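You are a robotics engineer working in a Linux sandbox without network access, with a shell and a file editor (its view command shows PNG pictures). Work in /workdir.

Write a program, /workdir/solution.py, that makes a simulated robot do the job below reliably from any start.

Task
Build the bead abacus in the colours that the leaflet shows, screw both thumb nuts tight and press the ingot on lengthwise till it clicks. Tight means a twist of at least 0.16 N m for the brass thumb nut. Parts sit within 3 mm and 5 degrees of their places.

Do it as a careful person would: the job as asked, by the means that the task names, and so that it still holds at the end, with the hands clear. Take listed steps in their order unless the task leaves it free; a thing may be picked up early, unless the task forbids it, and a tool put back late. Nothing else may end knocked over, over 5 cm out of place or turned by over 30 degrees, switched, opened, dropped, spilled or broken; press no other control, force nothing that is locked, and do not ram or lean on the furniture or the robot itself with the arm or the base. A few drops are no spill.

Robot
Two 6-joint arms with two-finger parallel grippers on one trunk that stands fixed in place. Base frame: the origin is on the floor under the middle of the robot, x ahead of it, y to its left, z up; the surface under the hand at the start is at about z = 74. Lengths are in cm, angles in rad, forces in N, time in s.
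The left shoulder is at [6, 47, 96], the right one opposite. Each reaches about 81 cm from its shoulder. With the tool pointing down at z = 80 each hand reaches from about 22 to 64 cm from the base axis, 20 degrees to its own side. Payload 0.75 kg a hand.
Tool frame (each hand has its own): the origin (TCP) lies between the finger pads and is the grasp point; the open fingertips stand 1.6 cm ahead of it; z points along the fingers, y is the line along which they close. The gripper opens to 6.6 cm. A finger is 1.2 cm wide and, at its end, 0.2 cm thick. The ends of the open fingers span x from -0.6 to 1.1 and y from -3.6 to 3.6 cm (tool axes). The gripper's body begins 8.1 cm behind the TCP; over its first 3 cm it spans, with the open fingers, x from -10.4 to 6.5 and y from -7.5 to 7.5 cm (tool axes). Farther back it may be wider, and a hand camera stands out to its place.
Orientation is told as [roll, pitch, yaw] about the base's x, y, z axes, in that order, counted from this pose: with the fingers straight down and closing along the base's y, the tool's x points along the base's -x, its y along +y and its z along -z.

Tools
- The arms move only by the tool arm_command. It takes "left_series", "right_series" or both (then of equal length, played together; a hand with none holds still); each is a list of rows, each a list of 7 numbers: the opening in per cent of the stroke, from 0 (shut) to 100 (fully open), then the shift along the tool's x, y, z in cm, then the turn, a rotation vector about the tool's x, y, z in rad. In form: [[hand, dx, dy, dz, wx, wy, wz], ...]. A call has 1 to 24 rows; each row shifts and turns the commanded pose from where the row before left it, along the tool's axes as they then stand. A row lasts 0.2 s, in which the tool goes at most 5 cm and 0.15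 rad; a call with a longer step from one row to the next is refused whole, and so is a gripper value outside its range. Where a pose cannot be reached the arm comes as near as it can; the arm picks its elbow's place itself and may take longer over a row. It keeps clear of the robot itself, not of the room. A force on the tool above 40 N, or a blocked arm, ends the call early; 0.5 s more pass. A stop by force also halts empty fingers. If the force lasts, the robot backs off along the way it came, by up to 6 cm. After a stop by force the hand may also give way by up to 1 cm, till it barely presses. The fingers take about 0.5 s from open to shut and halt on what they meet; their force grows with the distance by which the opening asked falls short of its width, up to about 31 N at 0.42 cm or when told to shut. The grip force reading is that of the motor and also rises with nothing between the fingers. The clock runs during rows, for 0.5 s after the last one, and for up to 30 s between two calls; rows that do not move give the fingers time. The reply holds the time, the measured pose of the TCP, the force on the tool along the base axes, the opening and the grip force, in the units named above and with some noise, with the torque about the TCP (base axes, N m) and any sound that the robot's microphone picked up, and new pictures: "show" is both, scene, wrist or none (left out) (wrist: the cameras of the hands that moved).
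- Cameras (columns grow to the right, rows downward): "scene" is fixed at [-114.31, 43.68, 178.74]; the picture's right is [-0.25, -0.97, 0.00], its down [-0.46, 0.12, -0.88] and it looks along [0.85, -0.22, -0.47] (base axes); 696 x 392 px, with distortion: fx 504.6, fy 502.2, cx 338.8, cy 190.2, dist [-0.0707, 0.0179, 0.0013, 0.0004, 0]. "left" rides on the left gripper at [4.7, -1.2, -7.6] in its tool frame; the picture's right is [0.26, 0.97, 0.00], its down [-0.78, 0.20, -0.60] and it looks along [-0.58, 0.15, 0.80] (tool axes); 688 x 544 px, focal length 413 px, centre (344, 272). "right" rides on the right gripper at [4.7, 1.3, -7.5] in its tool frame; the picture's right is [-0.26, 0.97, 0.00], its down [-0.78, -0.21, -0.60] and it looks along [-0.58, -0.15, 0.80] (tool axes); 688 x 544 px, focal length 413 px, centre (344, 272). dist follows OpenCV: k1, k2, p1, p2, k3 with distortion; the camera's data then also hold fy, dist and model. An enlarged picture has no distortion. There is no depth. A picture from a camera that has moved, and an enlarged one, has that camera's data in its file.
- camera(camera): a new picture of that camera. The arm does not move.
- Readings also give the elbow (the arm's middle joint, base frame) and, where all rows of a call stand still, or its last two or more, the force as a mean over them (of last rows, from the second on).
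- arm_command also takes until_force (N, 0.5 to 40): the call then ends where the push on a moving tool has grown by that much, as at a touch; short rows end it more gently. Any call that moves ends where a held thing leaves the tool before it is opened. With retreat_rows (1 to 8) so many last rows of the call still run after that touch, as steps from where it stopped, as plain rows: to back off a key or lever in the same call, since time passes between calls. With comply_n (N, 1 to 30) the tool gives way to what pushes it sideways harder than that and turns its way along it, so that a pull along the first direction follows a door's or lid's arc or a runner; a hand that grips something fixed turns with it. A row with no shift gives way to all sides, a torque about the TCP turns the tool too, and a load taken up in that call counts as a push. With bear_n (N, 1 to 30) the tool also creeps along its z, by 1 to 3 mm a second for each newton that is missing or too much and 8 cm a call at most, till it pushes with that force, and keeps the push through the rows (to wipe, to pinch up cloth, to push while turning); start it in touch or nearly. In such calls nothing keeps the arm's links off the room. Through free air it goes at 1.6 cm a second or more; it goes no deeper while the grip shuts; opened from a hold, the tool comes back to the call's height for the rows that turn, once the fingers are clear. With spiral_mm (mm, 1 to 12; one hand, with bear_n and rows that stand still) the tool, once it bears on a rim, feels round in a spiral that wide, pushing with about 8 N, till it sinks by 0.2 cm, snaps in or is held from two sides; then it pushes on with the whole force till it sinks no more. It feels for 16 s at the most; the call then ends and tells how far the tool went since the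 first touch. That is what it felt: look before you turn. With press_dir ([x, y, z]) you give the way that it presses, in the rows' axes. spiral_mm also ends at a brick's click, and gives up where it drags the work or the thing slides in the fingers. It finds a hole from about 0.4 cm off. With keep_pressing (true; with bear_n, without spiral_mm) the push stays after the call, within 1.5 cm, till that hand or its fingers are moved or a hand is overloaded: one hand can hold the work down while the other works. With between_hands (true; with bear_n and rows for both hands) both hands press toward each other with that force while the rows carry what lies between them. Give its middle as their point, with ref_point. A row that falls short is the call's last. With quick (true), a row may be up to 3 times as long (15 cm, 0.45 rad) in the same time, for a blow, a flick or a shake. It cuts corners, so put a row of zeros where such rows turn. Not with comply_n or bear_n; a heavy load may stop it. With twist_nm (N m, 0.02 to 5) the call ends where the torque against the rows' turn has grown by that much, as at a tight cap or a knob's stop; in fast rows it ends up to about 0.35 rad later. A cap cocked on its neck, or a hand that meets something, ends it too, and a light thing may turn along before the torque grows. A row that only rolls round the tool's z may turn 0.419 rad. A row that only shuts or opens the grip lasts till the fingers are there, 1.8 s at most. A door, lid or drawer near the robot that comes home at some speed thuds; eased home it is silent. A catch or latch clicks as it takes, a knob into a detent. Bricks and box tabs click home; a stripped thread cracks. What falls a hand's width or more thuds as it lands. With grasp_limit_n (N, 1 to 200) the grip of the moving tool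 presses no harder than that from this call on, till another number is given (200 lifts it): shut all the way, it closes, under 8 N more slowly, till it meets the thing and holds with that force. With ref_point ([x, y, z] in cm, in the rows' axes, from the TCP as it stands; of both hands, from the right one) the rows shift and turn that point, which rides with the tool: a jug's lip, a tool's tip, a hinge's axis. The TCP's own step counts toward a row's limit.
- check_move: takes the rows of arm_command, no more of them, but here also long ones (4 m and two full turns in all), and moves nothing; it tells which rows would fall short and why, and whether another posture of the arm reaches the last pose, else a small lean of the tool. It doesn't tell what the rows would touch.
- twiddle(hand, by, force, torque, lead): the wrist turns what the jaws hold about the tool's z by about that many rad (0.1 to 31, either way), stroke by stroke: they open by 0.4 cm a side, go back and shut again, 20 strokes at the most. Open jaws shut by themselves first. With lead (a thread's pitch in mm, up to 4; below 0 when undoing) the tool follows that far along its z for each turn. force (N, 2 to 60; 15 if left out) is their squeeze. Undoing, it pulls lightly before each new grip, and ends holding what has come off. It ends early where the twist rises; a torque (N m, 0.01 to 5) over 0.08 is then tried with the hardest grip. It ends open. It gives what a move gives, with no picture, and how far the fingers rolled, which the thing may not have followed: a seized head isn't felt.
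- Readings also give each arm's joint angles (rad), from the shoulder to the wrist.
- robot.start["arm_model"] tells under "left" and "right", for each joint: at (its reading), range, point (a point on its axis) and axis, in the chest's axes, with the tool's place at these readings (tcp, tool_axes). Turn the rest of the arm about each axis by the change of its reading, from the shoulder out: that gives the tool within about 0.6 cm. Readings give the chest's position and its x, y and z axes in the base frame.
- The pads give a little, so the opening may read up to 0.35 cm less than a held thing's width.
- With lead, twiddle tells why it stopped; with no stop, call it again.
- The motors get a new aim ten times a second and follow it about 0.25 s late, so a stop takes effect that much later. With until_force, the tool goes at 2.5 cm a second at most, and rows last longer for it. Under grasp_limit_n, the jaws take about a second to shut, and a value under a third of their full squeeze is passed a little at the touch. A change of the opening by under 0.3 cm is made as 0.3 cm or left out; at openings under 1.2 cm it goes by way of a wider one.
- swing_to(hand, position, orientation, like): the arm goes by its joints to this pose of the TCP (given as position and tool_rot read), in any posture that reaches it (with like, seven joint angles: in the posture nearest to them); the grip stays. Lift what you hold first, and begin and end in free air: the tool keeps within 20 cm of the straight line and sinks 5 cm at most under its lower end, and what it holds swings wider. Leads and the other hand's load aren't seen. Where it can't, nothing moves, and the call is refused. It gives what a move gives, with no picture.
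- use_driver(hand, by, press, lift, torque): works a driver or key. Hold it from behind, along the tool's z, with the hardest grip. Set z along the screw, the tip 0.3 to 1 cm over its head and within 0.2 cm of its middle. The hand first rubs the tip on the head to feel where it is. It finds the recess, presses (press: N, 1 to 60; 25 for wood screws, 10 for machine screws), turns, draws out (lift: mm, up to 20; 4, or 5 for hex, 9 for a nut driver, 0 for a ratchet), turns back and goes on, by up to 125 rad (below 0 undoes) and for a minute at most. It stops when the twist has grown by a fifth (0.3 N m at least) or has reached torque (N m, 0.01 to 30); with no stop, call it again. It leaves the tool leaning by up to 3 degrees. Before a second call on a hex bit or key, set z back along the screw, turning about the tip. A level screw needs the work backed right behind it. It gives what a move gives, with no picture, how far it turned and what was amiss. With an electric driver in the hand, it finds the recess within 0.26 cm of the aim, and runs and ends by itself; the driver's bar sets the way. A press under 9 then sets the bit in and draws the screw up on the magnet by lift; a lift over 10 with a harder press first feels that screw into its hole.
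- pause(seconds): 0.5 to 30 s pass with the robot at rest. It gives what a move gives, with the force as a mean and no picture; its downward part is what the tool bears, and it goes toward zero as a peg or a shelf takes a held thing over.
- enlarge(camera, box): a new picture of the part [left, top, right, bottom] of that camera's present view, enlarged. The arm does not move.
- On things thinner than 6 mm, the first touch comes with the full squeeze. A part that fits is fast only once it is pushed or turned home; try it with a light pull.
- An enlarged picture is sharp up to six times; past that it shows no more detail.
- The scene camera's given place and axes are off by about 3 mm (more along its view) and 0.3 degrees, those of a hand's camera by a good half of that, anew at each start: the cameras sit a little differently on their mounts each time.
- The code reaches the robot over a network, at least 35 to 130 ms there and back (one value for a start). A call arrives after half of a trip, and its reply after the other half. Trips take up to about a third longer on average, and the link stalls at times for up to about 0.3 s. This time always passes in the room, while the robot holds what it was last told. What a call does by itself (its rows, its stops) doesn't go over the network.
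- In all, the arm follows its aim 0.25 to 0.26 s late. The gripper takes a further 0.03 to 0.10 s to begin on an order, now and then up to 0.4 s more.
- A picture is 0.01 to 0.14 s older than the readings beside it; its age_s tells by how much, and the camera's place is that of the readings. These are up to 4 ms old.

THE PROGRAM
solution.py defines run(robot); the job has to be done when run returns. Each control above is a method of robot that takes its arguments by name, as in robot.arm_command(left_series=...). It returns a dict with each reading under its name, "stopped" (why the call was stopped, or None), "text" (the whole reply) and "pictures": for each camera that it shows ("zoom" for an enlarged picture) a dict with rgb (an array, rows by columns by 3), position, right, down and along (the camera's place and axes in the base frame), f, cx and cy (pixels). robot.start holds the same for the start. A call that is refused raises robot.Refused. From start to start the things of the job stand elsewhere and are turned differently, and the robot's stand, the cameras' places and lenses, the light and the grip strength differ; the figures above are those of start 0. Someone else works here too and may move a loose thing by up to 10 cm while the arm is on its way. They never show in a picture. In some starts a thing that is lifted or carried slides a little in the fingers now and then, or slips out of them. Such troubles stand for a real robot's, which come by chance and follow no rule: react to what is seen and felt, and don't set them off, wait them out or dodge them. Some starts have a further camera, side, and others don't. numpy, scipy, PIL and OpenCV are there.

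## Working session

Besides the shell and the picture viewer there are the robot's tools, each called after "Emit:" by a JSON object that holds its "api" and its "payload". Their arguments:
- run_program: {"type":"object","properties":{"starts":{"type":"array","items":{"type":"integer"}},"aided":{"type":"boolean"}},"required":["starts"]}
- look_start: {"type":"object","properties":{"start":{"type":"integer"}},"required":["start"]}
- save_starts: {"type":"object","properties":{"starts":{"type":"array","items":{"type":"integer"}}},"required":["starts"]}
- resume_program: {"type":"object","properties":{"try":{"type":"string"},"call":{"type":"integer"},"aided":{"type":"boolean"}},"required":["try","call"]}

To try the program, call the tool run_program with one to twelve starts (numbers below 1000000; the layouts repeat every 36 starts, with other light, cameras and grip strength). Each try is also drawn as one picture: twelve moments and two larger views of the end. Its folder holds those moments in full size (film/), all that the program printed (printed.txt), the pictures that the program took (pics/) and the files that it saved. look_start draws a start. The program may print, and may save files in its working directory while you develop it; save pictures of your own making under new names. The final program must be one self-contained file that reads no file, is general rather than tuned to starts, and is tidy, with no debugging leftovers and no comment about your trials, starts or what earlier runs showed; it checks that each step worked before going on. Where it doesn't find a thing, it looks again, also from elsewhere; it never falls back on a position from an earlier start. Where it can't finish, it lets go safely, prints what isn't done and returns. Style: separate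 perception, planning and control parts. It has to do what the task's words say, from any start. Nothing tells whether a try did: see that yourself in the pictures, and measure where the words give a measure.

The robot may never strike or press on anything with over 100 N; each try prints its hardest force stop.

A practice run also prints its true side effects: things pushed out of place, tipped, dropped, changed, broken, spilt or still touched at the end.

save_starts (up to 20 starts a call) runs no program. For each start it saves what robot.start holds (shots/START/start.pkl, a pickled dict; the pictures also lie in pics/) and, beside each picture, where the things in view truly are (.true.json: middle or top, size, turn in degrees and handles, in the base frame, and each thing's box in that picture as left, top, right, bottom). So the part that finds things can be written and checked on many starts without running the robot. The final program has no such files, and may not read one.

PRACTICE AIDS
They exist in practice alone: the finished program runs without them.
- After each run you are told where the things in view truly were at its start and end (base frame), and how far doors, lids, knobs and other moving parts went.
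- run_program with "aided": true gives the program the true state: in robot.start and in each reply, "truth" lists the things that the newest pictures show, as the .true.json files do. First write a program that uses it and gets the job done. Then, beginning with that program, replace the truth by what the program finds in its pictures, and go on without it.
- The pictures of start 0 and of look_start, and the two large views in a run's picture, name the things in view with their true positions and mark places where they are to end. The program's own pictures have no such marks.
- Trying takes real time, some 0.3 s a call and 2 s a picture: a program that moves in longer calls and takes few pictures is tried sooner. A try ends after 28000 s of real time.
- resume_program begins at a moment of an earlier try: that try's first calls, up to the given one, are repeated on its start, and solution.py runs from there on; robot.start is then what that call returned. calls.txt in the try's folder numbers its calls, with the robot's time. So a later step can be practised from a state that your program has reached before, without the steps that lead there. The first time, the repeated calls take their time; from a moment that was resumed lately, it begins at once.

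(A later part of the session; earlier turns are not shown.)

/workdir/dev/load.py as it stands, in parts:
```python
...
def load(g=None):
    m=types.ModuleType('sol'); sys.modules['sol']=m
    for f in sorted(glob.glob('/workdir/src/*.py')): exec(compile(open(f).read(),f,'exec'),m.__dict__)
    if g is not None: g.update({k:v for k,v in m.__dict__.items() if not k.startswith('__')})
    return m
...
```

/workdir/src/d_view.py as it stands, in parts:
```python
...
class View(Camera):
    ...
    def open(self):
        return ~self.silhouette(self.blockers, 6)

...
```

```bash
cd /workdir && cat dev/load.py dev/tap.py dev/data15.py tmp/plan1.py tmp/v12.py solution.py; echo ------; cat dev/rig2.py tmp/phys1.py tmp/phys2.py
```

```text
import glob,types,sys,pickle,numpy as np
np.set_printoptions(precision=2,suppress=True,linewidth=170)
def source(): return '\n\n'.join(open(f).read() for f in sorted(glob.glob('/workdir/src/*.py')))
def load(g=None):
    m=types.ModuleType('sol'); sys.modules['sol']=m
    for f in sorted(glob.glob('/workdir/src/*.py')): exec(compile(open(f).read(),f,'exec'),m.__dict__)
    if g is not None: g.update({k:v for k,v in m.__dict__.items() if not k.startswith('__')})
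    return m
sys.path.insert(0,'/workdir/tmp')
from mont import mont
import cv2
def overlay(S,view,items,gamma=.65,crop=None,scale=1,text=''):
    im=(255*(np.clip(view.rgb,0,255)/255)**gamma).astype(np.uint8)[...,::-1].copy(); o=np.zeros(2)
    if crop is not None:
        c,r=crop; M=np.array([[scale,0,r*scale-c[0]*scale],[0,scale,r*scale-c[1]*scale]],float); im=cv2.warpAffine(im,M,(int(2*r*scale),int(2*r*scale)),flags=cv2.INTER_CUBIC); o=M[:,2]
    elif scale!=1: im=cv2.warpAffine(im,np.array([[scale,0,0],[0,scale,0.]]),tuple((view.size*scale).astype(int)))
    for it in items:
        P,N=S.visible_edges(view,it[0],it[1],it[2] if len(it)>2 else ())
        if not len(P): continue
        uv=view.project(P); m,c=S.find_edges(view,uv,N,1.)
        for p,ok in zip(uv*scale+o,(abs(m)<1.3)&(c>.03)): cv2.circle(im,tuple(np.round(p*8).astype(int)),6,(255,80,0) if ok else (255,0,255),-1,cv2.LINE_AA,3)
    cv2.putText(im,text,(3,14),0,.5,(255,255,255),1); return im
def shapefit(S,make,x0,cases,sig=None,iters=6,sp0=3):
    """cases: (view,T,freedom,blockers,args); alternates pose fits with shape steps (joint GN via Schur)"""
    x=np.array(x0,float); x0=x.copy(); Ts=[c[1] for c in cases]; sig=np.full(len(x),.2) if sig is None else np.array(sig)
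    for it in range(iters):
        H=np.diag(1/sig**2); g=-(x-x0)/sig**2; sp=max(1,sp0*.6**it); sup=[]
        for i,(v,T0,fr,bl,args) in enumerate(cases):
            sh=make(*args,*x); f=S.fit_pose(v,sh,T0,fr,start=Ts[i],blockers=bl,spread=sp); T=Ts[i]=f.pose; sup.append(f.support)
            P,N=S.visible_edges(v,sh,T,bl); uv=v.project(P); m,c=S.find_edges(v,uv,N,sp); w=.3*c**2/(c**2+.04**2)/(1+(m/sp)**2)**2
            def verts(s): return np.vstack([q.corners for q in s.solids]+list(s.rims))
            V=S.apply(T,verts(sh)); segs=[]; o=0
            for r in [q.corners for q in sh.solids]:
                h=cv2.convexHull(v.project(V[o:o+len(r)]).astype(np.float32),returnPoints=False).ravel()+o; segs+=list(zip(h,np.roll(h,-1))); o+=len(r)
            for r in sh.rims: h=np.arange(len(r))+o; segs+=list(zip(h,np.roll(h,-1))); o+=len(r)
            a,b=np.array(segs).T; D=V[b]-V[a]; t=np.clip(((P[:,None]-V[a])*D).sum(-1)/((D*D).sum(-1)+1e-12),0,1); k=np.linalg.norm(V[a]+t[...,None]*D-P[:,None],axis=-1).argmin(1); t=t[np.arange(len(P)),k][:,None]; a,b=a[k],b[k]
            Js=[]
            for j in range(len(x)):
                y=x.copy(); y[j]+=1e-3; dV=S.apply(T,verts(make(*args,*y)))-V; Js.append(((v.project(P+dV[a]*(1-t)+dV[b]*t)-uv)*N).sum(1)/1e-3)
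            arm=P-T[:3,3]; Jp=np.stack([((v.project(P+1e-4*mo)-uv)*N).sum(1)/1e-4 for mo in [np.broadcast_to(e,arm.shape) for e in np.eye(3)]+[np.cross(e,arm) for e in np.eye(3)]],1); Js=np.stack(Js,1)
            st=1/np.maximum(fr,1e-4)**2; dr=np.r_[T[:3,3]-T0[:3,3],S.rotation_vector(T[:3,:3]@T0[:3,:3].T)]
            A=(Jp.T*w)@Jp+np.diag(st); B=(Jp.T*w)@Js; gp=(Jp.T*w)@m-st*dr
            H+=(Js.T*w)@Js-B.T@np.linalg.solve(A,B); g+=(Js.T*w)@m-B.T@np.linalg.solve(A,gp)
        x+=np.linalg.solve(H,g)
    print('shape',np.round(x,3).tolist(),'sd',np.round(np.sqrt(np.diag(np.linalg.inv(H))),3).tolist(),'support %.2f'%np.mean(sup)); return x,Ts
MOUNT={'left':([4.712,-1.226,-7.635],[-.5438,-.4184,1.264]),'right':([4.701,1.2635,-7.494],[-.4482,-.5825,1.7589])}
def draw_scene(S,sc,views=None,scale=1.5):
    P=S.Plan; im=np.full(P.XY.shape[:2]+(3,),60,np.uint8); im[sc.to_edge>0]=(130,120,80)
    if views:
        pts=np.dstack([P.XY,np.full(P.XY.shape[:2],sc.table+.9)]); acc=0; n=0
        for v in views:
            px=v.project(pts); ok=(v.inside(px)&(v.sample(np.uint8(v.open),px)>0))*(v.eye[2]-sc.table)**4/np.linalg.norm(pts-v.eye,axis=-1)**4; acc=acc+v.sample(v.rgb,px)*ok[...,None]; n=n+ok
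        im=(acc/(n[...,None]+1e-9)).astype(np.uint8)[...,::-1].copy(); im[sc.to_edge==0]//=2
    for h,c in ((3.,(255,0,255)),(14.,(0,0,255))): im[sc.to_clutter[h]==0]=c
    im=cv2.resize(im[::-1,::-1],None,fx=scale,fy=scale); H,W=P.XY.shape[:2]
    px=lambda p:np.round(np.stack([W-.5-(p[...,1]+72)/P.CELL,H-.5-(p[...,0]-10)/P.CELL],-1)*scale).astype(np.int32)
    for p in sc.parts+[sc.foot]:
        cv2.polylines(im,[px(S.apply(p.pose,S.rectangle(*S.SIZE[p.kind])))],True,(255,255,255),1); cv2.putText(im,p.kind[:2],tuple(int(a) for a in px(p.xy)+[7,-5]),0,.4,(0,255,255))
    cv2.polylines(im,[px(S.apply(sc.leaflet,S.SHEET_CORNERS))],True,(0,255,0),1); return im
"""dev only: logs every call; can replay a logged try first"""
import pickle,cv2,os,numpy as np,time
class Refused(Exception): pass
def read(d):
    L=[]
    with open(d+'/log.pkl','rb') as f:
        try:
            while True: L.append(pickle.load(f))
        except (EOFError,pickle.UnpicklingError): pass
    return L
def fill(r):
    r=dict(r); r['pictures']={c:dict(p,rgb=cv2.imread(p['file'])[...,::-1].copy()) for c,p in r['pictures'].items()}; return r
class End(BaseException): pass
class Tap:
    def __init__(s,robot,replay=None,upto=10**9,log=True):
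        s.robot=robot; s.n=0; s.Refused=robot.Refused if robot else Refused; s.old=read(replay)[:upto+1] if replay else []; s.f=open('log.pkl','wb') if log else None; s.last=None; s.diverged=None
        s.start=s._do('start',{})
    def _do(s,name,k):
        if s.n<len(s.old):
            e=s.old[s.n]
            if e[0]!=name: raise End(f'replay diverged at {s.n}: {e[0]} vs {name}')
            r=e[2] if isinstance(e[2],str) else fill(e[2])
        elif s.robot is None: raise End('log ended')
        else:
            try: r=s.robot.start if name=='start' else getattr(s.robot,name)(**k)
            except s.Refused as x: r=str(x)
            d=r
            if not isinstance(r,str):
                d=dict(r); d['pictures']={}
                for c,p in r['pictures'].items():
                    fn=os.path.abspath(f'im{s.n:04d}_{c}.png'); cv2.imwrite(fn,p['rgb'][...,::-1],[cv2.IMWRITE_PNG_COMPRESSION,1]); d['pictures'][c]={**{a:b for a,b in p.items() if a!='rgb'},'file':fn}
            e=(name,k,d)
        if s.f: pickle.dump(e,s.f); s.f.flush()
        s.n+=1; s.last=r
        if isinstance(r,str): raise s.Refused(r)
        return r
    def __getattr__(s,name): return lambda **k:s._do(name,k)
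import sys; sys.path.insert(0,'/workdir/dev')
from load import *; from tap import *
import types
def truth_of(L,upto=None):
    out=[]
    for e in L[:upto]:
        r=e[2]
        if isinstance(r,str): continue
        for t in r.get('truth',[]):
            if not any(t['name']==o['name'] and np.linalg.norm(np.subtract(t['centre'],o['centre']))<.5 for o in out): out.append(t)
    return out
def survey(S,d):
    L=read(d); start=fill(L[0][2]); rob=types.SimpleNamespace(start=start)
    arms={h:S.Arm(rob,h) for h in('left','right')}; shots=[]
    for n,k,r in L:
        if n=='camera':
            a=arms[k['camera']]; rr=fill(r); rob.camera=lambda **kw:rr; a.reply=prev
            p,q=a.snapshot(); shots.append((a,p,q))
        elif not isinstance(r,str): prev=r
    return arms,shots,truth_of(L),start
STARTS=(39,41,49,50,54,68,71,100)
def views15(S,st):
    cal=pickle.load(open('/workdir/tmp/cal15.pkl','rb')); arms,shots,T,start=survey(S,f'/workdir/runs/015_start{st}'); V=[]
    for h,a in arms.items(): a.offsets,a.mount=cal[st][h]
    for a,p,q in shots:
        Tt=a.model.forward(q+a.offsets); V.append(S.View(p,Tt@a.mount,[(S.finger_shape(6.6),Tt)]))
    return V,T,arms
import sys,time; sys.path.insert(0,'/workdir/dev')
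from data15 import *; S=load(globals())
def steps_for(rows):
    beads=[[Part(c,upright(x,0,z)) for c,x in zip(r,RODS)] for r,z in zip(rows,(2.4,4.0,5.6,7.2,11.8))]
    return beads[:4]+[[Part('beam',upright(0,0,BEAM_SEAT))],beads[4],[Part('rail',upright(0,0,RAIL_SEAT))],[Part('nut',upright(x,0,RAIL_TOP)) for x in POSTS],[Part('ingot',upright(0,0,RAIL_TOP))]]
C=dict(r='red',g='green',w='white',y='yellow'); rows=[[C[c] for c in r] for r in 'rgr wrw gwg rgr yyy'.split()]
SC=pickle.load(open('tmp/sc15.pkl','rb'))
for st in (STARTS if len(sys.argv)<2 else map(int,sys.argv[1:])):
    start=fill(read(f'runs/015_start{st}')[0][2]); arms=[Arm(types.SimpleNamespace(start=start),h) for h in('left','right')]
    sc=Scene.__new__(Scene); sc.__dict__.update(SC[st]); sc.foot=Part('foot',sc.foot); sc.parts=[Part(*p) for p in sc.parts]
    P=Planner(arms,sc); steps=steps_for(rows); site=None; busy=None; log=[]; t0=time.time()
    for n in range(60):
        rest=[s for step in steps for s in step if s not in sc.mounted]
        if not rest: break
        todo=[s for s in next(step for step in steps if rest[0] in step) if s in rest]; t1=time.time()
        t=P.next_task(todo,rest,busy)
        if t is None: log.append('STUCK %s'%[s.kind for s in todo]); break
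        busy=t.arm; tilt=np.degrees(lean_of(t.tool))
        if t.slot: sc.parts.remove(t.part); sc.mounted.append(t.slot); log.append('%s%s%s'%(t.arm.side[0].upper(),t.part.kind[:2],'/%.0f'%t.cost if t.cost>3.5 else ''))
        else: log.append('[%s %s %s>%s %.0f/%.1f %.0fs]'%(t.arm.side[0].upper(),t.part.kind[:3],t.part.xy.round(),t.goal[:2,3],tilt,t.cost,time.time()-t1)); t.part.pose=t.goal
    print(st,'%.0fs'%(time.time()-t0),' '.join(log).replace('. ',' ').replace('.]',']'))
import sys,time; sys.path.insert(0,'/workdir/dev')
from data15 import *; S=load(globals())
ims=[]; out={}
for st in STARTS:
    V,T,arms=views15(S,st); t0=time.time(); A=V[:6]+V[7:13]
    lf=find_leaflet(A,74.); t1=time.time(); pat=read_leaflet(V,lf); t2=time.time(); foot=find_foot(A,74.); t3=time.time(); sc=Scene(A,74.,lf,foot,[])
    print(st,lf[:2,3],pat and [''.join(c[0] for c in r) for r in pat],foot.xy,dict(Counter(p.kind for p in sc.parts)),np.diff([t0,t1,t2,t3,time.time()]).round(1))
    ims.append(draw_scene(S,sc,A,1.3)); out[st]=dict(sc.__dict__,foot=sc.foot.pose,parts=[(p.kind,p.pose) for p in sc.parts])
pickle.dump(out,open('tmp/sc15.pkl','wb')); mont(ims,'tmp/m.png',3)
import sys; sys.path.insert(0,'/workdir/dev')
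from load import *; load(globals())
from tap import Tap
SURVEY=[(29,16,106,-8,-19,6),(33,38,108,19,-25,34),(55,30,113,106,-40,15),(51,45,104,-75,-25,25),(37,39,111,-105,-27,1),(24,36,108,-72,-22,0)]
def run(robot):
    robot=Tap(robot); arms=[Arm(robot,h) for h in ('left','right')]
    Q=lambda a,x,y,z,h,t,r:a.model.inverse(pose([x,a.sign*y,z],tool_axes(rad(a.sign*h),rad(t),rad(a.sign*r))))
    for a in arms: a.swing(Q(a,30,45,104,-30,0,0))
    for a in arms:
        for p in SURVEY: a.follow([Q(a,*p)],rest=2); a.snapshot()
        a.follow([Q(a,33,14,106,-25,20,0)],rest=2); a.snapshot()
        a.follow([Q(a,30,45,104,-30,0,0)])
------
from kin1 import *
rad=np.radians
np.set_printoptions(precision=2,suppress=True,linewidth=170)
PLAY=np.array([.006,.012,.009,.004,.005,.007])
class Arm:
    def __init__(s,g,h,dq):
        s.g=g; s.h=h; s.K=g.K[h]; s.dq=rad(dq); s.bias=np.array([0,-.018,-.01,0,0,0.])
    @property
    def q(s):
        r=s.g.last; T=pose(r[s.h+'_position'],Rotation.from_euler('xyz',r[s.h+'_tool_rot']).as_matrix()@DOWN); return s.K.ik(T)
    @property
    def T(s): return s.K.fk(s.q+s.dq)
    def ik(s,T):
        q=s.K.ik(T)-s.dq; assert np.isfinite(q).all() and abs(q[5])<3.0,(T,q); return q
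    def swing(s,T): s.g.swing(s.h,s.K.fk(s.ik(T)+s.bias))
    def aim(s,q,n=1,hold=1,mask=np.ones(6,bool),tag='',**kw):
        q0=s.q; e=q-q0; mv=(abs(e)>.0012)&mask
        cmd=np.where(mv,q+s.bias+PLAY*np.sign(e),s.g.qc[s.h])
        r=s.g.go(s.h,cmd,n=n,hold=hold,tag=tag,**kw); d=s.q-q0
        if not r['stopped']:
            s.bias=np.where(mv&(d*np.sign(e)>.001),cmd-s.q-PLAY*np.sign(e),np.where(mv,s.bias+np.sign(e)*.002,s.bias))
        return r
    def move(s,T,n=1,**kw): return s.aim(s.ik(T),n=n,**kw)
    def fine(s,T,P=(0,0,0),tol=.06,it=6):
        P=np.r_[P,1]; X=(T@P)[:3]
        for i in range(it):
            e=X-(s.T@P)[:3]; w=rotvec(T[:3,:3]@s.T[:3,:3].T)
            if np.hypot(*e[:2])<tol and abs(e[2])<.25 and abs(w[2])<.01: break
            if np.hypot(*e[:2])>.5 or abs(e[2])>.25: s.move(T); continue
            q=s.q; Jm=np.zeros((3,3))
            for k in range(3):
                d=np.zeros(6); d[3+k]=1e-4; T2=s.K.fk(q+s.dq+d); Jm[:2,k]=((T2-s.T)@P)[:2]/1e-4; Jm[2,k]=rotvec(T2[:3,:3]@s.T[:3,:3].T)[2]/1e-4
            q[3:]+=np.linalg.solve(Jm,[e[0],e[1],w[2]]); s.aim(q,mask=np.arange(6)>2)
        return i,(X-(s.T@P)[:3])
    def grip(s,v,n=3,**kw):
        s.g.grip[s.h]=v; return s.g.call('arm_command',**{s.h+'_series':[[v,0,0,0,0,0,0]]*n},**kw)
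    def force(s): r=s.g.last; return np.array(r.get(s.h+'_mean force',r[s.h+'_wrist_force']))
    def width(s): return s.g.last[s.h+'_gripper_width']
def up(T,dz): T=T.copy(); T[2,3]+=dz; return T
import sys; sys.path.insert(0,'/workdir/dev')
from rig2 import *
out=open('out.txt','w',buffering=1)
def say(*a): print(*a,file=out)
def extra(r): return [l for l in r['text'].split('\n') if not l.startswith(('left_','right_','chest','time_s','left joints','right joints'))]
def run(robot):
    g=Rig(robot)
    try: go(g)
    finally: g.save()
def go(g):
    L=Arm(g,'left',[1.38,1.17,-1.4,-4.07,0.97,0.39]); R=Arm(g,'right',[0.75,0.39,-0.49,-2.23,0.09,2.74])
    known={}
    def see(A,name,near,tag=''):
        r=g.call('camera',camera=A.h,tag=tag); c=[t for t in r['truth'] if name in t['name']]
        for t in r['truth']:
            if 'foot' in t['name']: known['foot']=t
        known.setdefault('foot',dict(centre=[46,-3,82.7],yaw=-90,tilt=0))
        if not c: say('not seen',name); return None
        t=min(c,key=lambda t:np.linalg.norm(np.array(t['centre'])-near)); say('  ',tag,name,t['centre'],t['yaw'],t['tilt'],'| foot',known['foot']['centre'],known['foot']['yaw'],known['foot']['tilt'],'F',A.force()); return t
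    def pick(A,P,head,tilt,op,z):
        T=pose([P[0],P[1],z],toolR(rad(head),rad(tilt))); g.grip[A.h]=op
        A.move(up(T,97-z)); A.move(up(T,4)); A.fine(up(T,2.5),tol=.1); g.call('camera',camera=A.h,tag='prepick'); A.move(T,n=3); say('at',A.fine(T,tol=.1,it=3),A.force())
        r=A.grip(0,n=5); say('gripped',A.width(),r[A.h+'_grasp_force'],A.force(),extra(r)); return T
    def pin(k):
        f=known['foot']; a=rad(f['yaw']); d=np.array([np.cos(a),np.sin(a)]); d*=np.sign(d[1]); return np.array(f['centre'][:2])+k*d,np.arctan2(d[1],d[0])
    def lift(A,z):
        T=A.T; A.move(up(T,2),n=3); T[2,3]=z; A.move(T,n=6)
    def fit(A,name,k,ztip,h,head,tilt,depths,err=(0,0),lengthwise=False):
        xy,a=pin(k); Rt=toolR(rad(head),rad(tilt)); A.move(pose([*xy,ztip+4],Rt),n=8); A.fine(pose([*xy,ztip+h/2+2],Rt),tol=.2,it=3)
        t=see(A,name,A.T[:3,3],'hover'); P=(inv(A.T)@np.r_[t['centre'],1])[:3]; say('in hand',P)
        Rt=A.T[:3,:3]
        if lengthwise: Rt=Rz((a-rad(t['yaw'])+np.pi/2)%np.pi-np.pi/2)@Rt
        for d in depths:
            T=pose(np.r_[xy+err,ztip+h/2-d]-Rt@P,Rt); r=A.move(T,n=2,hold=2)
            say(d,A.fine(T,P) if d<0 else (T@np.r_[P,1]-A.T@np.r_[P,1])[:3],A.force(),extra(r)); see(A,name,A.T[:3,3],f'depth {d}')
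        return T
    def release(A,name,op):
        r=A.grip(op,n=5); say('released',extra(r)); p=A.T[:3,3]; T=A.T; T[2,3]=99; A.move(T,n=5); see(A,name,p-[0,0,3],'after')
    L.swing(pose([36,32,100],toolR(rad(-30),0))); R.swing(pose([40,-40,103],toolR(rad(10),0)))
    homeL=lambda:L.move(pose([36,32,100],toolR(rad(-30),0)),n=8); homeR=lambda:R.move(pose([40,-40,103],toolR(rad(10),0)),n=8)
    see(L,'foot',[0,0,0]); known.setdefault('foot',dict(centre=[46,-3,82.7],yaw=-90,tilt=0))
    pick(L,[31.9,3.7],-59,20,75,75.9); lift(L,97); fit(L,'bead',4.4,90.4,1.6,-50,20,[-.5,.2,.8]); release(L,'bead',60); homeL()
    pick(R,[25.9,-6.8],64,15,70,75.9); lift(R,97); fit(R,'bead',-4.4,90.4,1.6,45,15,[-.5,.2,.8],err=np.array([.25,.2])); release(R,'bead',60)
    T=pick(R,[46,-3],48,18,40,90.2); R.move(up(T,3),n=5,hold=3); see(R,'foot',[0,0,0],'lifted')
    T2=pose([29.3,0.8,93.2],T[:3,:3]); R.move(T2,n=12,hold=3); see(R,'foot',[0,0,0],'carried')
    for dz in (-1.5,-2.5,-3,-3.3): R.move(up(T2,dz),n=2,hold=2); say(dz,R.T[:3,3],R.force())
    r=R.grip(40); say(extra(r)); R.move(up(T2,6),n=4); see(R,'foot',[0,0,0],'set'); homeR()
    pick(L,[45.6,21.4],-87,0,75,75.8); lift(L,97); fit(L,'beam',0,91.4,1.2,-90,0,[-.5,.2,.8,1.6,2.8,4,6],lengthwise=True); release(L,'beam',60); homeL()
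    pick(R,[60.5,-32.5],-8,10,75,75.8); lift(R,97); fit(R,'rail',0,91.4,1.4,90,10,[-.5,.2,.8,1.6,2.4],lengthwise=True); release(R,'rail',60); homeR()
    pick(L,[40.3,14.6],-40,0,70,75.9); lift(L,97); fit(L,'nut',8.3,91.4,2.2,-58,0,[-.5,.1,.4])
    for i in range(3):
        r=g.call('twiddle',hand='left',by=12,force=15,torque=.2,lead=1); say('twiddle',r['time_s'],extra(r),L.T[:3,3],L.width()); see(L,'nut',L.T[:3,3],'twiddled')
    T=L.T; T[2,3]=99; g.grip['left']=60; g.call('arm_command',left_series=[[60,0,0,0,0,0,0]]*2+[[60,0,0,-2,0,0,0]]*3); L.swing(T); see(L,'nut',L.T[:3,3],'left')
import sys; sys.path.insert(0,'/workdir/dev')
from rig2 import *
out=open('out.txt','w',buffering=1)
def say(*a): print(*a,file=out)
def extra(r): return [l for l in r['text'].split('\n') if not l.startswith(('left_','right_','chest','time_s','left joints','right joints'))]
def run(robot):
    g=Rig(robot)
    try: go(g)
    finally: g.save()
def go(g):
    L=Arm(g,'left',[1.38,1.17,-1.4,-4.07,0.97,0.39])
    old=pickle.load(open('/workdir/runs/011_start23/log.pkl','rb')); g.qc=dict(old[180][3]); g.grip['left']=0; g.last=old[180][2]
    def see(tag):
        r=g.call('camera',camera='left',tag=tag); T=inv(L.T)
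        for t in r['truth']:
            if 'nut' in t['name'] and t['centre'][2]>80: say('  ',tag,'nut',t['centre'],t['yaw'],t['tilt'],'in tool',(T@np.r_[t['centre'],1])[:3],[(f['centre'],f['yaw'],f['tilt']) for f in r['truth'] if 'foot' in f['name']],'tool',L.T[:3,3],L.T[:3,2])
    def roll(w,n,**kw):
        r=g.call('arm_command',left_series=[[g.grip['left'],0,0,0,0,0,w/n]]*n+[[g.grip['left'],0,0,0,0,0,0]]*2,**kw); g.qc['left']=g.qc['left']-[0,0,0,0,0,w]
        say('roll %.2f t %.1f'%(w,r['time_s']),'lag %.3f'%(L.q[5]-g.qc['left'][5]),'M',r['left_moment'],'F',L.force(),'w',L.width(),extra(r)); return r
    def truth(name,near):
        r=g.call('camera',camera='left'); c=[t for t in r['truth'] if name in t['name']]; return min(c,key=lambda t:np.linalg.norm(np.array(t['centre'])-near))
    roll(2.7,8); see('s0')
    done=False
    for k in range(9):
        L.grip(60); roll(-5.4,14); t=truth('nut',L.T[:3,3]); T=L.T; T[:3,:3]=toolR(np.arctan2(-T[1,0],-T[0,0]),0); T[:3,3]=np.array(t['centre'])+[0,0,.95]
        say('fine',L.fine(T,tol=.07)); L.grip(0,n=4)
        for j in range(3):
            r=roll(1.8,9,twist_nm=.22)
            if r['stopped']: done=True; break
        see('s%d'%(k+1))
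        if done: break
    g.qc['left']=L.q
    for j in range(6): roll(.03,1)
    see('end')
    for j in range(2): roll(-.05,1)
    L.grip(60); see('open'); T=L.T; T[2,3]=99; g.call('arm_command',left_series=[[60,0,0,-2,0,0,0]]*2); L.swing(T)
    L.move(pose([38,20,97],toolR(rad(-60),0)),n=8); g.grip['left']=70
    T=pose([52.5,11.9,76.1],toolR(rad(-114),0)); L.move(up(T,10),n=8); L.move(up(T,4)); L.fine(up(T,3),tol=.1); g.call('camera',camera='left',tag='prepick'); L.move(T,n=3); say(L.fine(T,tol=.1,it=3))
    L.grip(0,n=5); say('w',L.width()); L.move(up(T,8),n=4); say(truth('ingot',0)); L.move(pose([38,10,97],toolR(rad(-90),0)),n=8)
    f=truth('foot',0); xy=np.array(f['centre'][:2]); Rt=toolR(rad(f['yaw']),0); L.move(pose([*xy,96],Rt),n=5); L.fine(pose([*xy,95],Rt),tol=.2)
    t=truth('ingot',0); say(t); P=(inv(L.T)@np.r_[t['centre'],1])[:3]; say('in hand',P)
    Rt=Rz((rad(f['yaw']-t['yaw'])+np.pi/2)%np.pi-np.pi/2)@L.T[:3,:3]
    for d in (-.5,.1,.5):
        T=pose(np.r_[xy,91.4+1.2-d]-Rt@P,Rt); r=L.move(T,n=2,hold=2)
        if d<0: L.fine(T,P)
        t=truth('ingot',0); say(d,L.force(),extra(r),t['centre'],t['yaw'],t['tilt'],L.T[:3,3])
    for i in range(10):
        r=g.call('arm_command',left_series=[[0,0,0,.3,0,0,0]]+[[0,0,0,0,0,0,0]]*2); t=truth('ingot',0); say(i,L.force(),extra(r),t['centre'],t['yaw'],t['tilt'],L.T[:3,3],[(f['centre'],f['tilt']) for f in g.log[-1][2]['truth'] if 'foot' in f['name']])
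        if 'click' in r['text'] or r['stopped']: break
    g.call('arm_command',left_series=[[0,0,0,-.3*(i+1),0,0,0]]); L.grip(60); g.call('arm_command',left_series=[[60,0,0,-2,0,0,0]]*2); say(truth('ingot',0))
```

View /workdir/start0/pics/000_scene.png

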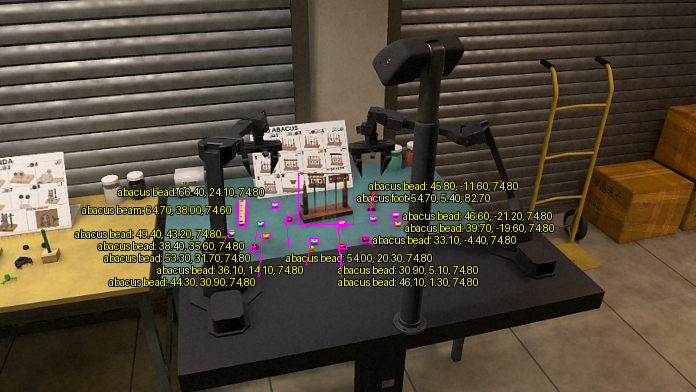

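```bash
cd /workdir && ls runs; ls runs/011_start23 | head -30; ls runs/011_start23/pics | head -80; cat dev/rig0.py; cat tmp/mont.py; sed -n 1,140p runs/011_start23/out.txt | cut -c1-170
```

```text
002_start1
004_start0
005_start0
006_start16
006_start2
006_start23
007_start23
007_start4
008_start23
009_start23
010_start23
011_start23
012_start23
013_start23
014_start23
015_start100
015_start39
015_start41
015_start49
015_start50
015_start54
015_start68
015_start71
calls.txt
film
film.png
im0002_left.png
im0009_left.png
im0017_left.png
im0025_left.png
im0027_left.png
im0029_left.png
im0032_left.png
im0040_right.png
im0048_right.png
im0056_right.png
im0058_right.png
im0060_right.png
im0063_right.png
im0069_right.png
im0076_right.png
im0078_right.png
im0085_right.png
im0095_left.png
im0107_left.png
im0110_left.png
im0112_left.png
im0114_left.png
im0116_left.png
im0118_left.png
im0120_left.png
im0122_left.png
im0125_left.png
000_left.json
000_left.png
000_right.json
000_right.png
000_scene.json
000_scene.png
000_side.json
000_side.png
003_left.json
003_left.png
012_left.json
012_left.png
022_left.json
022_left.png
031_left.json
031_left.png
033_left.json
033_left.png
035_left.json
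035_left.png
039_left.json
039_left.png
049_right.json
049_right.png
058_right.json
058_right.png
068_right.json
068_right.png
070_right.json
070_right.png
072_right.json
072_right.png
076_right.json
076_right.png
083_right.json
083_right.png
091_right.json
091_right.png
094_right.json
094_right.png
102_right.json
102_right.png
114_left.json
114_left.png
128_left.json
128_left.png
132_left.json
132_left.png
134_left.json
134_left.png
136_left.json
136_left.png
138_left.json
138_left.png
141_left.json
141_left.png
143_left.json
143_left.png
145_left.json
145_left.png
148_left.json
148_left.png
160_right.json
160_right.png
174_right.json
174_right.png
178_right.json
178_right.png
180_right.json
180_right.png
182_right.json
182_right.png
185_right.json
185_right.png
187_right.json
187_right.png
190_right.json
190_right.png
196_left.json
196_left.png
import sys; sys.path.insert(0,'/workdir/dev')
from kin0 import *
import time
def toolR(head,tilt,roll=0):
    return rv([0,0,head])@rv([0,-tilt,0])@R0@rv([0,0,roll])
class Rig:
    def __init__(s,robot):
        s.robot=robot; s.log=[]; s.last=robot.start
        s.K={h:Kin(robot.start['arm_model'][h]) for h in ('left','right')}
        s.cmd={}; s.grip={'left':100,'right':100}; s.npic=0
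        s.log.append(('start',{},robot.start,{}))
    def call(s,name,**k):
        r=getattr(s.robot,name)(**k)
        if 'left_position' in r: s.last=r
        s.log.append((name,k,r,dict(s.cmd)))
        if r['stopped']: print('stopped',r['stopped'])
        return r
    def swing(s,h,p,R):
        s.cmd[h]=(np.array(p,float),R)
        return s.call('swing_to',hand=h,position=list(map(float,p)),orientation=list(map(float,R2rpy(R))))
    def rows(s,h,p,R,n):
        p0,Ra=s.cmd[h]; w=Rot.from_matrix(Ra.T@R).as_rotvec(); out=[]
        for i in range(n):
            Ri=Ra@rv(w*i/n); out.append([s.grip[h]]+list(Ri.T@(p-p0)/n)+list(w/n))
        return out
    def go(s,hold=0,step=4.5,**kw):
        T={h:kw.pop(h) for h in ('left','right') if h in kw}
        n=1
        for h,(p,R) in T.items():
            p0,Ra=s.cmd[h]; n=max(n,int(np.ceil(max(np.linalg.norm(p-p0)/step,Rot.from_matrix(Ra.T@R).magnitude()/0.145))))
        rows={h:s.rows(h,np.array(p,float),R,n)+[[s.grip[h],0,0,0,0,0,0]]*hold for h,(p,R) in T.items()}
        for h,(p,R) in T.items(): s.cmd[h]=(np.array(p,float),R)
        n+=hold
        for i in range(0,n,24):
            r=s.call('arm_command',**{h+'_series':[list(map(float,x)) for x in v[i:i+24]] for h,v in rows.items()},**(kw if i+24>=n else {}))
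        return r
    def save(s): pickle.dump(s.log,open('log.pkl','wb'))
def polar(h,az,r,z,tilt,roll):
    sg=1 if h=='left' else -1
    a=-sg*np.radians(az)
    return np.array([6+r*np.cos(a),47*sg+r*np.sin(a),z]),toolR(a,np.radians(tilt),sg*np.radians(roll))
import cv2,numpy as np,sys
def mont(files,out,cols=3,w=None):
    ims=[cv2.imread(f) if isinstance(f,str) else f for f in files]
    if w: ims=[cv2.resize(i,(w,int(i.shape[0]*w/i.shape[1])),interpolation=cv2.INTER_AREA if w<i.shape[1] else cv2.INTER_CUBIC) for i in ims]
    H=max(i.shape[0] for i in ims);W=max(i.shape[1] for i in ims)
    rows=(len(ims)+cols-1)//cols
    M=np.zeros((rows*H,cols*W,3),np.uint8)
    for k,i in enumerate(ims):
        r,c=divmod(k,cols);M[r*H:r*H+i.shape[0],c*W:c*W+i.shape[1]]=i
    cv2.imwrite(out,M)
if __name__=='__main__':
    mont(sys.argv[4:],sys.argv[1],int(sys.argv[2]),int(sys.argv[3]) or None)
    foot [46.0, -3.0, 82.7] -90.0 0 | foot [46.0, -3.0, 82.7] -90.0 0 F [ 4.  -3.4  1.7]
at (1, array([0.04, 0.03, 0.16])) [ 0.5 -1.7  1.6]
gripped 2.71 32.8 [ 0.44 -0.74  2.97] []
   hover bead [46.0, 1.2, 92.1] 55.0 0 | foot [46.0, -3.0, 82.7] -90.0 0 F [-2.8  1.5  1.3]
in hand [0.27 0.01 0.85]
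-0.5 (5, array([ 0.01,  0.14, -0.49])) [-2.   0.4 -2. ] []
   depth -0.5 bead [46.0, 1.2, 92.2] 55.0 1 | foot [46.0, -3.0, 82.7] -90.0 0 F [-2.   0.4 -2. ]
0.2 [-0.17  0.06 -0.41] [ 0.43 -0.47  2.13] []
   depth 0.2 bead [46.2, 1.3, 91.4] 54.0 1 | foot [46.0, -3.0, 82.7] -90.0 0 F [ 0.43 -0.47  2.13]
0.8 [0.04 0.02 0.12] [-0.17 -0.07  1.4 ] []
   depth 0.8 bead [45.9, 1.4, 90.3] 55.0 0 | foot [46.0, -3.0, 82.7] -90.0 0 F [-0.17 -0.07  1.4 ]
released ['heard: thud']
   after bead [54.5, 0.3, 74.8] -81.0 0 | foot [46.0, -3.0, 82.7] -90.0 0 F [ 0.5 -0.3 -2.6]
at (0, array([-0.03,  0.03, -0.1 ])) [-0.7 -3.3  2. ]
gripped 2.61 32.9 [-1.36 -3.72  2.33] []
   hover bead [45.9, -7.4, 91.8] -113.0 1 | foot [46.0, -3.0, 82.7] -90.0 0 F [ 4.4  3.9 -0.2]
in hand [0.27 0.11 1.14]
-0.5 (5, array([0.14, 0.04, 0.14])) [ 0.3  0.2 -2.5] []
   depth -0.5 bead [46.1, -7.2, 91.6] -113.0 1 | foot [46.0, -3.0, 82.7] -90.0 0 F [ 0.3  0.2 -2.5]
0.2 [-0.03  0.04 -0.04] [0.43 1.08 3.59] []
   depth 0.2 bead [46.2, -7.2, 91.1] -113.0 1 | foot [46.0, -3.0, 82.7] -90.0 0 F [0.43 1.08 3.59]
0.8 [-0.19  0.18 -0.08] [-1.33 -2.02  4.09] []
   depth 0.8 bead [46.4, -7.3, 90.5] -113.0 2 | foot [46.2, -3.0, 82.8] -90.0 1 F [-1.33 -2.02  4.09]
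released ['heard: thud']
   after bead [46.0, 1.3, 77.2] 55.0 0 | foot [46.0, -3.0, 82.7] -90.0 0 F [ 0.7  0.3 -2.1]
at (2, array([0.09, 0.04, 0.29])) [-0.1  0.5  2. ]
gripped 0.56 33.1 [-2.59 -2.38  0.28] []
   lifted foot [45.9, -3.1, 84.6] -89.0 1 | foot [45.9, -3.1, 84.6] -89.0 1 F [ 1.03  0.75 -8.43]
   carried foot [29.2, 1.2, 86.2] -89.0 2 | foot [29.2, 1.2, 86.2] -89.0 2 F [ 4.27  8.5  -5.33]
-1.5 [29.25  0.85 92.26] [ 0.23  0.05 -3.01]
-2.5 [29.35  0.8  90.53] [ 0.12 -1.56 -3.41]
-3 [29.24  0.98 90.34] [ 0.01 -0.12 -2.43]
-3.3 [29.54  1.   90.22] [-0.41  0.37 -2.82]
[]
   set foot [29.8, 1.6, 82.7] -89.0 0 | foot [29.8, 1.6, 82.7] -89.0 0 F [ 0.7  0.2 -3. ]
at (2, array([-0.13,  0.13, -0.19])) [ 1.9 -1.3 -3.1]
gripped 2.64 33.3 [ 1.51 -0.93 -0.48] []
   hover beam [29.7, 1.8, 92.2] -90.0 1 | foot [29.8, 1.6, 82.7] -89.0 0 F [-2.6  5.1 -0.1]
in hand [ 0.2  -0.04  1.52]
-0.5 (1, array([-0.01,  0.01, -0.13])) [-2.3  3.9 -1.2] []
   depth -0.5 beam [29.9, 1.6, 92.7] -89.0 1 | foot [29.8, 1.6, 82.7] -89.0 0 F [-2.3  3.9 -1.2]
0.2 [-0.01  0.01  0.17] [ 0.37 -1.8   1.1 ] []
   depth 0.2 beam [29.8, 1.6, 91.7] -90.0 1 | foot [29.8, 1.6, 82.7] -89.0 0 F [ 0.37 -1.8   1.1 ]
0.8 [-0.   -0.01  0.08] [-1.36  2.69  0.43] []
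   depth 0.8 beam [29.8, 1.6, 91.2] -89.0 1 | foot [29.8, 1.6, 82.7] -89.0 0 F [-1.36  2.69  0.43]
1.6 [-0.01  0.05  0.07] [ 0.3  -1.23  1.43] []
   depth 1.6 beam [29.9, 1.6, 90.4] -89.0 1 | foot [29.8, 1.6, 82.7] -89.0 0 F [ 0.3  -1.23  1.43]
2.8 [ 0.02 -0.03 -0.09] [-1.54  1.42  1.32] []
   depth 2.8 beam [29.8, 1.7, 89.3] -89.0 1 | foot [29.8, 1.6, 82.7] -89.0 0 F [-1.54  1.42  1.32]
4 [-0.02 -0.03 -0.09] [-0.77 -0.74  2.47] []
   depth 4 beam [29.8, 1.7, 88.2] -89.0 1 | foot [29.8, 1.6, 82.7] -89.0 0 F [-0.77 -0.74  2.47]
6 [-0.02 -0.02 -0.01] [-0.9  -0.72  1.89] []
   depth 6 beam [29.9, 1.7, 86.1] -89.0 1 | foot [29.8, 1.6, 82.7] -89.0 0 F [-0.9  -0.72  1.89]
released []
   after beam [29.8, 1.7, 85.2] -89.0 0 | foot [29.8, 1.6, 82.7] -89.0 0 F [ 1.1 -0.6 -1.7]
at (2, array([-0.03,  0.14,  0.13])) [ 2.  -1.5  9.5]
gripped 2.94 32.2 [-3.69 -3.12  7.06] []
   hover rail [29.7, 1.7, 92.8] 90.0 2 | foot [29.8, 1.6, 82.7] -89.0 0 F [ 0.9 -1.6  0.9]
in hand [0.05 0.11 1.15]
-0.5 (2, array([-0.06, -0.01,  0.2 ])) [1.3 2.7 1.3] []
   depth -0.5 rail [29.9, 1.6, 92.4] 91.0 1 | foot [29.8, 1.6, 82.7] -89.0 0 F [1.3 2.7 1.3]
0.2 [-0.02 -0.09 -0.13] [0.84 0.77 1.3 ] []
   depth 0.2 rail [29.8, 1.7, 92.0] 91.0 2 | foot [29.8, 1.6, 82.7] -89.0 0 F [0.84 0.77 1.3 ]
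0.8 [ 0.03 -0.07 -0.17] [ 0.61 -0.2   1.29] []
   depth 0.8 rail [29.8, 1.7, 91.5] 92.0 2 | foot [29.8, 1.6, 82.7] -89.0 0 F [ 0.61 -0.2   1.29]
1.6 [-0.01  0.03  0.04] [0.18 1.07 1.2 ] []
   depth 1.6 rail [29.8, 1.5, 90.5] 92.0 1 | foot [29.8, 1.6, 82.7] -89.0 0 F [0.18 1.07 1.2 ]
2.4 [-0.04 -0.07 -0.2 ] [0.62 0.1  3.04] []
   depth 2.4 rail [29.8, 1.6, 89.9] 92.0 2 | foot [29.8, 1.6, 82.7] -89.0 0 F [0.62 0.1  3.04]
released []
   after rail [29.9, 1.6, 89.9] 92.0 0 | foot [29.8, 1.6, 82.7] -89.0 0 F [-0.1  1.5 -2.1]
at (1, array([ 0.04, -0.02,  0.03])) [-3.9  3.3  1.7]
gripped 2.24 33.2 [-2.58  2.99  1.36] []
   hover nut [29.8, 9.9, 93.6] -108.0 1 | foot [29.8, 1.6, 82.7] -89.0 0 F [-0.7  0.3  0.3]
in hand [-0.06 -0.02  0.88]
-0.5 (0, array([ 0.03, -0.02,  0.02])) [ 0.74 -0.32  1.63] []
   depth -0.5 nut [29.6, 10.0, 93.0] -108.0 1 | foot [29.8, 1.6, 82.7] -89.0 0 F [ 0.74 -0.32  1.63]
0.1 [ 0.13  0.18 -0.12] [ 0.59 -0.07  1.4 ] []
   depth 0.1 nut [29.6, 9.8, 92.5] -113.0 1 | foot [29.7, 1.6, 82.7] -89.0 0 F [ 0.59 -0.07  1.4 ]
0.4 [ 0.1   0.05 -0.2 ] [-0.37  1.25  6.81] []
   depth 0.4 nut [29.5, 9.9, 92.3] -114.0 0 | foot [29.7, 1.6, 82.7] -89.0 0 F [-0.37  1.25  6.81]
twiddle 275.1 ['fingers rolled: 2.827', 'strokes: 4'] [29.07  9.18 91.71] 6.57
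   twiddled nut [29.3, 8.9, 92.2] 75.0 0 | foot [33.7, 1.8, 82.7] -58.0 0 F [-0.32  0.1   1.11]
twiddle 326.0 ['fingers rolled: 0.0', 'strokes: 0', 'stopped: the grip shut on nothing'] [29.04  8.54 92.25] 2.18
   twiddled nut [29.2, 8.9, 92.2] 76.0 0 | foot [33.9, 2.1, 82.7] -56.0 0 F [-1.12  2.12 -0.08]
twiddle 389.6 ['fingers rolled: 6.144', 'strokes: 4'] [29.24  8.43 92.49] 6.6
   twiddled nut [29.6, 8.7, 92.1] 54.0 0 | foot [34.2, 1.8, 82.7] -56.0 0 F [ 0.93 -0.46  0.92]
   left nut [29.6, 8.7, 92.1] 54.0 0 | foot [34.2, 1.8, 82.7] -56.0 0 F [ 0.   1.2 -2.4]
```

```bash
cd /workdir && python3 - <<'E'
import pickle,sys,os
sys.path.insert(0,'dev'); from load import *
for d in ('010','011','012','013','014'):
    f=f'runs/{d}_start23/log.pkl'
    if not os.path.exists(f): print(d,'none'); continue
    L=pickle.load(open(f,'rb')); print(d,len(L),[ (i,e[1].get('camera')[0],e[4] if len(e)>4 else '') for i,e in enumerate(L) if e[0]=='camera'])
e=L[5]; print([type(x) for x in e]); 
c=[e for e in L if e[0]=='camera'][0]; print(c[2].keys(), c[2]['pictures']['left'].keys()); print(c[2]['text'])
E
cat dev/kin1.py | sed -n 25,70p; cat tmp/c2.py
```

```text
010 108 [(10, 'r', 'prepick'), (17, 'r', 'lifted'), (19, 'r', 'carried'), (26, 'r', 'set'), (31, 'l', 'prepick'), (38, 'l', 'hover'), (43, 'l', 'depth -0.5'), (45, 'l', 'depth 0.2'), (47, 'l', 'depth 0.8'), (50, 'l', 'after'), (59, 'l', 'prepick'), (67, 'l', 'hover'), (69, 'l', 'depth -0.5'), (71, 'l', 'depth 0.2'), (73, 'l', 'depth 0.8'), (76, 'l', 'after'), (80, 'l', 'prepick'), (91, 'l', 'hover'), (93, 'l', 'depth -0.5'), (95, 'l', 'depth 0.2'), (97, 'l', 'depth 0.8'), (99, 'l', 'depth 1.6'), (101, 'l', 'depth 2.8'), (103, 'l', 'depth 6'), (106, 'l', 'after')]
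011 191 [(2, 'l', ''), (9, 'l', 'prepick'), (17, 'l', 'hover'), (25, 'l', 'depth -0.5'), (27, 'l', 'depth 0.2'), (29, 'l', 'depth 0.8'), (32, 'l', 'after'), (40, 'r', 'prepick'), (48, 'r', 'hover'), (56, 'r', 'depth -0.5'), (58, 'r', 'depth 0.2'), (60, 'r', 'depth 0.8'), (63, 'r', 'after'), (69, 'r', 'prepick'), (76, 'r', 'lifted'), (78, 'r', 'carried'), (85, 'r', 'set'), (95, 'l', 'prepick'), (107, 'l', 'hover'), (110, 'l', 'depth -0.5'), (112, 'l', 'depth 0.2'), (114, 'l', 'depth 0.8'), (116, 'l', 'depth 1.6'), (118, 'l', 'depth 2.8'), (120, 'l', 'depth 4'), (122, 'l', 'depth 6'), (125, 'l', 'after'), (135, 'r', 'prepick'), (147, 'r', 'hover'), (151, 'r', 'depth -0.5'), (153, 'r', 'depth 0.2'), (155, 'r', 'depth 0.8'), (157, 'r', 'depth 1.6'), (159, 'r', 'depth 2.4'), (162, 'r', 'after'), (167, 'l', 'prepick'), (175, 'l', 'hover'), (177, 'l', 'depth -0.5'), (179, 'l', 'depth 0.1'), (181, 'l', 'depth 0.4'), (183, 'l', 'twiddled'), (185, 'l', 'twiddled'), (187, 'l', 'twiddled'), (190, 'l', 'left')]
012 67 [(0, 'l', 'start'), (2, 'l', 's0'), (9, 'l', 's1'), (16, 'l', 's2'), (23, 'l', 's3'), (30, 'l', 's4'), (37, 'l', 's5'), (44, 'l', 's6'), (50, 'l', 's7'), (59, 'l', 'end'), (66, 'l', 'open')]
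013 146 [(1, 'l', 's0'), (4, 'l', ''), (11, 'l', 's1'), (14, 'l', ''), (22, 'l', 's2'), (25, 'l', ''), (34, 'l', 's3'), (37, 'l', ''), (44, 'l', 's4'), (47, 'l', ''), (53, 'l', 's5'), (56, 'l', ''), (67, 'l', 's6'), (70, 'l', ''), (81, 'l', 's7'), (88, 'l', 'end'), (92, 'l', 'open'), (99, 'l', 'prepick'), (104, 'l', ''), (106, 'l', ''), (109, 'l', ''), (117, 'l', ''), (119, 'l', ''), (121, 'l', ''), (123, 'l', ''), (125, 'l', ''), (127, 'l', ''), (129, 'l', ''), (131, 'l', ''), (133, 'l', ''), (135, 'l', ''), (137, 'l', ''), (139, 'l', ''), (141, 'l', ''), (145, 'l', '')]
014 41 [(13, 'l', ''), (16, 'l', ''), (22, 'l', ''), (24, 'l', ''), (26, 'l', ''), (28, 'l', ''), (30, 'l', ''), (32, 'l', ''), (34, 'l', ''), (36, 'l', ''), (38, 'l', ''), (40, 'l', '')]
[<class 'str'>, <class 'dict'>, <class 'dict'>, <class 'dict'>, <class 'str'>]
dict_keys(['stopped', 'text', 'taken', 'truth', 'pictures']) dict_keys(['position', 'right', 'down', 'along', 'f', 'cx', 'cy', 'age_s'])
taken
class Rig:
    def __init__(s,robot):
        s.robot=robot; s.K={h:Kin(h) for h in ('left','right')}; s.qc={}; s.grip={'left':100,'right':100}; s.log=[]; s.last=robot.start
    def q(s,h): return np.array(s.last[h+'_joint angles'])[J]
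    def call(s,name,tag='',**k):
        r=getattr(s.robot,name)(**k); n=len(s.log)
        if 'left_position' in r: s.last=r
        d=dict(r); d['pictures']={c:{a:b for a,b in p.items() if a!='rgb'} for c,p in r['pictures'].items()}
        for c,p in r['pictures'].items(): cv2.imwrite(f'im{n:04d}_{c}.png',p['rgb'][...,::-1])
        s.log.append((name,k,d,dict(s.qc),tag))
        if r['stopped']: print('stopped',r['stopped'])
        return r
    def swing(s,h,T):
        s.qc[h]=q=s.K[h].ik(T)
        return s.call('swing_to',hand=h,position=T[:3,3].tolist(),orientation=Rotation.from_matrix(T[:3,:3]@DOWN).as_euler('xyz').tolist(),like=np.insert(q,2,0).tolist())
    def go(s,h,q,n=1,hold=0,**kw):
        K=s.K[h]; q0=s.qc[h]
        while True:
            Ts=[K.fk(q0+(q-q0)*i/n) for i in range(n+1)]; D=[inv(a)@b for a,b in zip(Ts,Ts[1:])]
            rows=[[s.grip[h],*d[:3,3],*rotvec(d[:3,:3])] for d in D]; A=np.array(rows)
            if np.linalg.norm(A[:,1:4],axis=1).max()<4.9 and np.linalg.norm(A[:,4:],axis=1).max()<.148: break
            n+=1
        rows=A.tolist()+[[s.grip[h],0,0,0,0,0,0]]*hold; s.qc[h]=q
        for i in range(0,len(rows),24): r=s.call('arm_command',**{h+'_series':rows[i:i+24]},**(kw if i+24>=len(rows) else {}))
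        return r
    def to(s,h,T,**kw): return s.go(h,s.K[h].ik(T),**kw)
    def save(s): pickle.dump(s.log,open('log.pkl','wb'))
import sys; sys.path.insert(0,'/workdir/dev')
from rig2 import *
np.set_printoptions(precision=4)
def jac(K,q):
    T=K.fk(q); Jm=np.zeros((6,6))
    for k in range(6):
        d=np.zeros(6); d[k]=1e-5; T2=K.fk(q+d); Jm[:3,k]=(T2-T)[:3,3]/1e-3; Jm[3:,k]=rotvec(T2[:3,:3]@T[:3,:3].T)/1e-5
    return Jm
for runs,h in ((['010_start23','011_start23','014_start23'],'left'),(['010_start23','011_start23'],'right'),(['007_start4'],'left'),(['007_start4'],'right')):
    K=Kin(h); D=[]
    for d in runs:
        L=pickle.load(open(f'runs/{d}/log.pkl','rb')); qp=None
        for i,(n,k,r,qc,tag) in enumerate(L):
            if n=='twiddle': break
            if n!='arm_command' or h+'_series' not in k or h not in qc: continue
            q=K.ik(pose(r[h+'_position'],Rotation.from_euler('xyz',r[h+'_tool_rot']).as_matrix()@DOWN))
            if abs(qc[h]-q).max()>.15 or not np.isfinite(q).all(): continue
            W=np.r_[r.get(h+'_mean force',r[h+'_wrist_force']),r[h+'_moment']]
            if qp is not None: D.append(np.r_[q,qc[h]-q,jac(K,q).T@W,q-qp])
            qp=q
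    D=np.array(D); q,lag,tau,dq=D[:,:6],D[:,6:12],D[:,12:18],D[:,18:]
    print(runs,h,len(D))
    Tq=np.array([K.fk(x) for x in q]); a=q*K.sg
    rt=np.hypot(*(Tq[:,:2,3]-K.S[:2]).T); re=5.955*np.cos(a[:,1])+30*np.sin(a[:,1]); rw=re+30*np.sin(a[:,1]+a[:,2])
    G={1:[re,rw,rt-rw],2:[rw-re,rt-rw],4:[rt-rw]}
    for j in range(6):
        A=np.c_[tuple([tau[:,j],np.ones(len(D))]+[g/50 for g in G.get(j,[])])]; x=np.linalg.lstsq(A,lag[:,j],rcond=None)[0]
        m=(abs(dq[:,j])>.004)&(abs(D[:,12+j])<100); 
        B=np.c_[tuple([np.sign(dq[:,j]),np.ones(len(D))]+[g/50 for g in G.get(j,[])])][m]; y=np.linalg.lstsq(B,lag[m,j],rcond=None)[0]
        print(j,'k %.1f'%(1/x[0]),x[1:],'res %.4f'%np.std(A@x-lag[:,j]),'| play',y,'res %.4f'%(1.48*np.median(abs(B@y-lag[m,j]))),m.sum())
```

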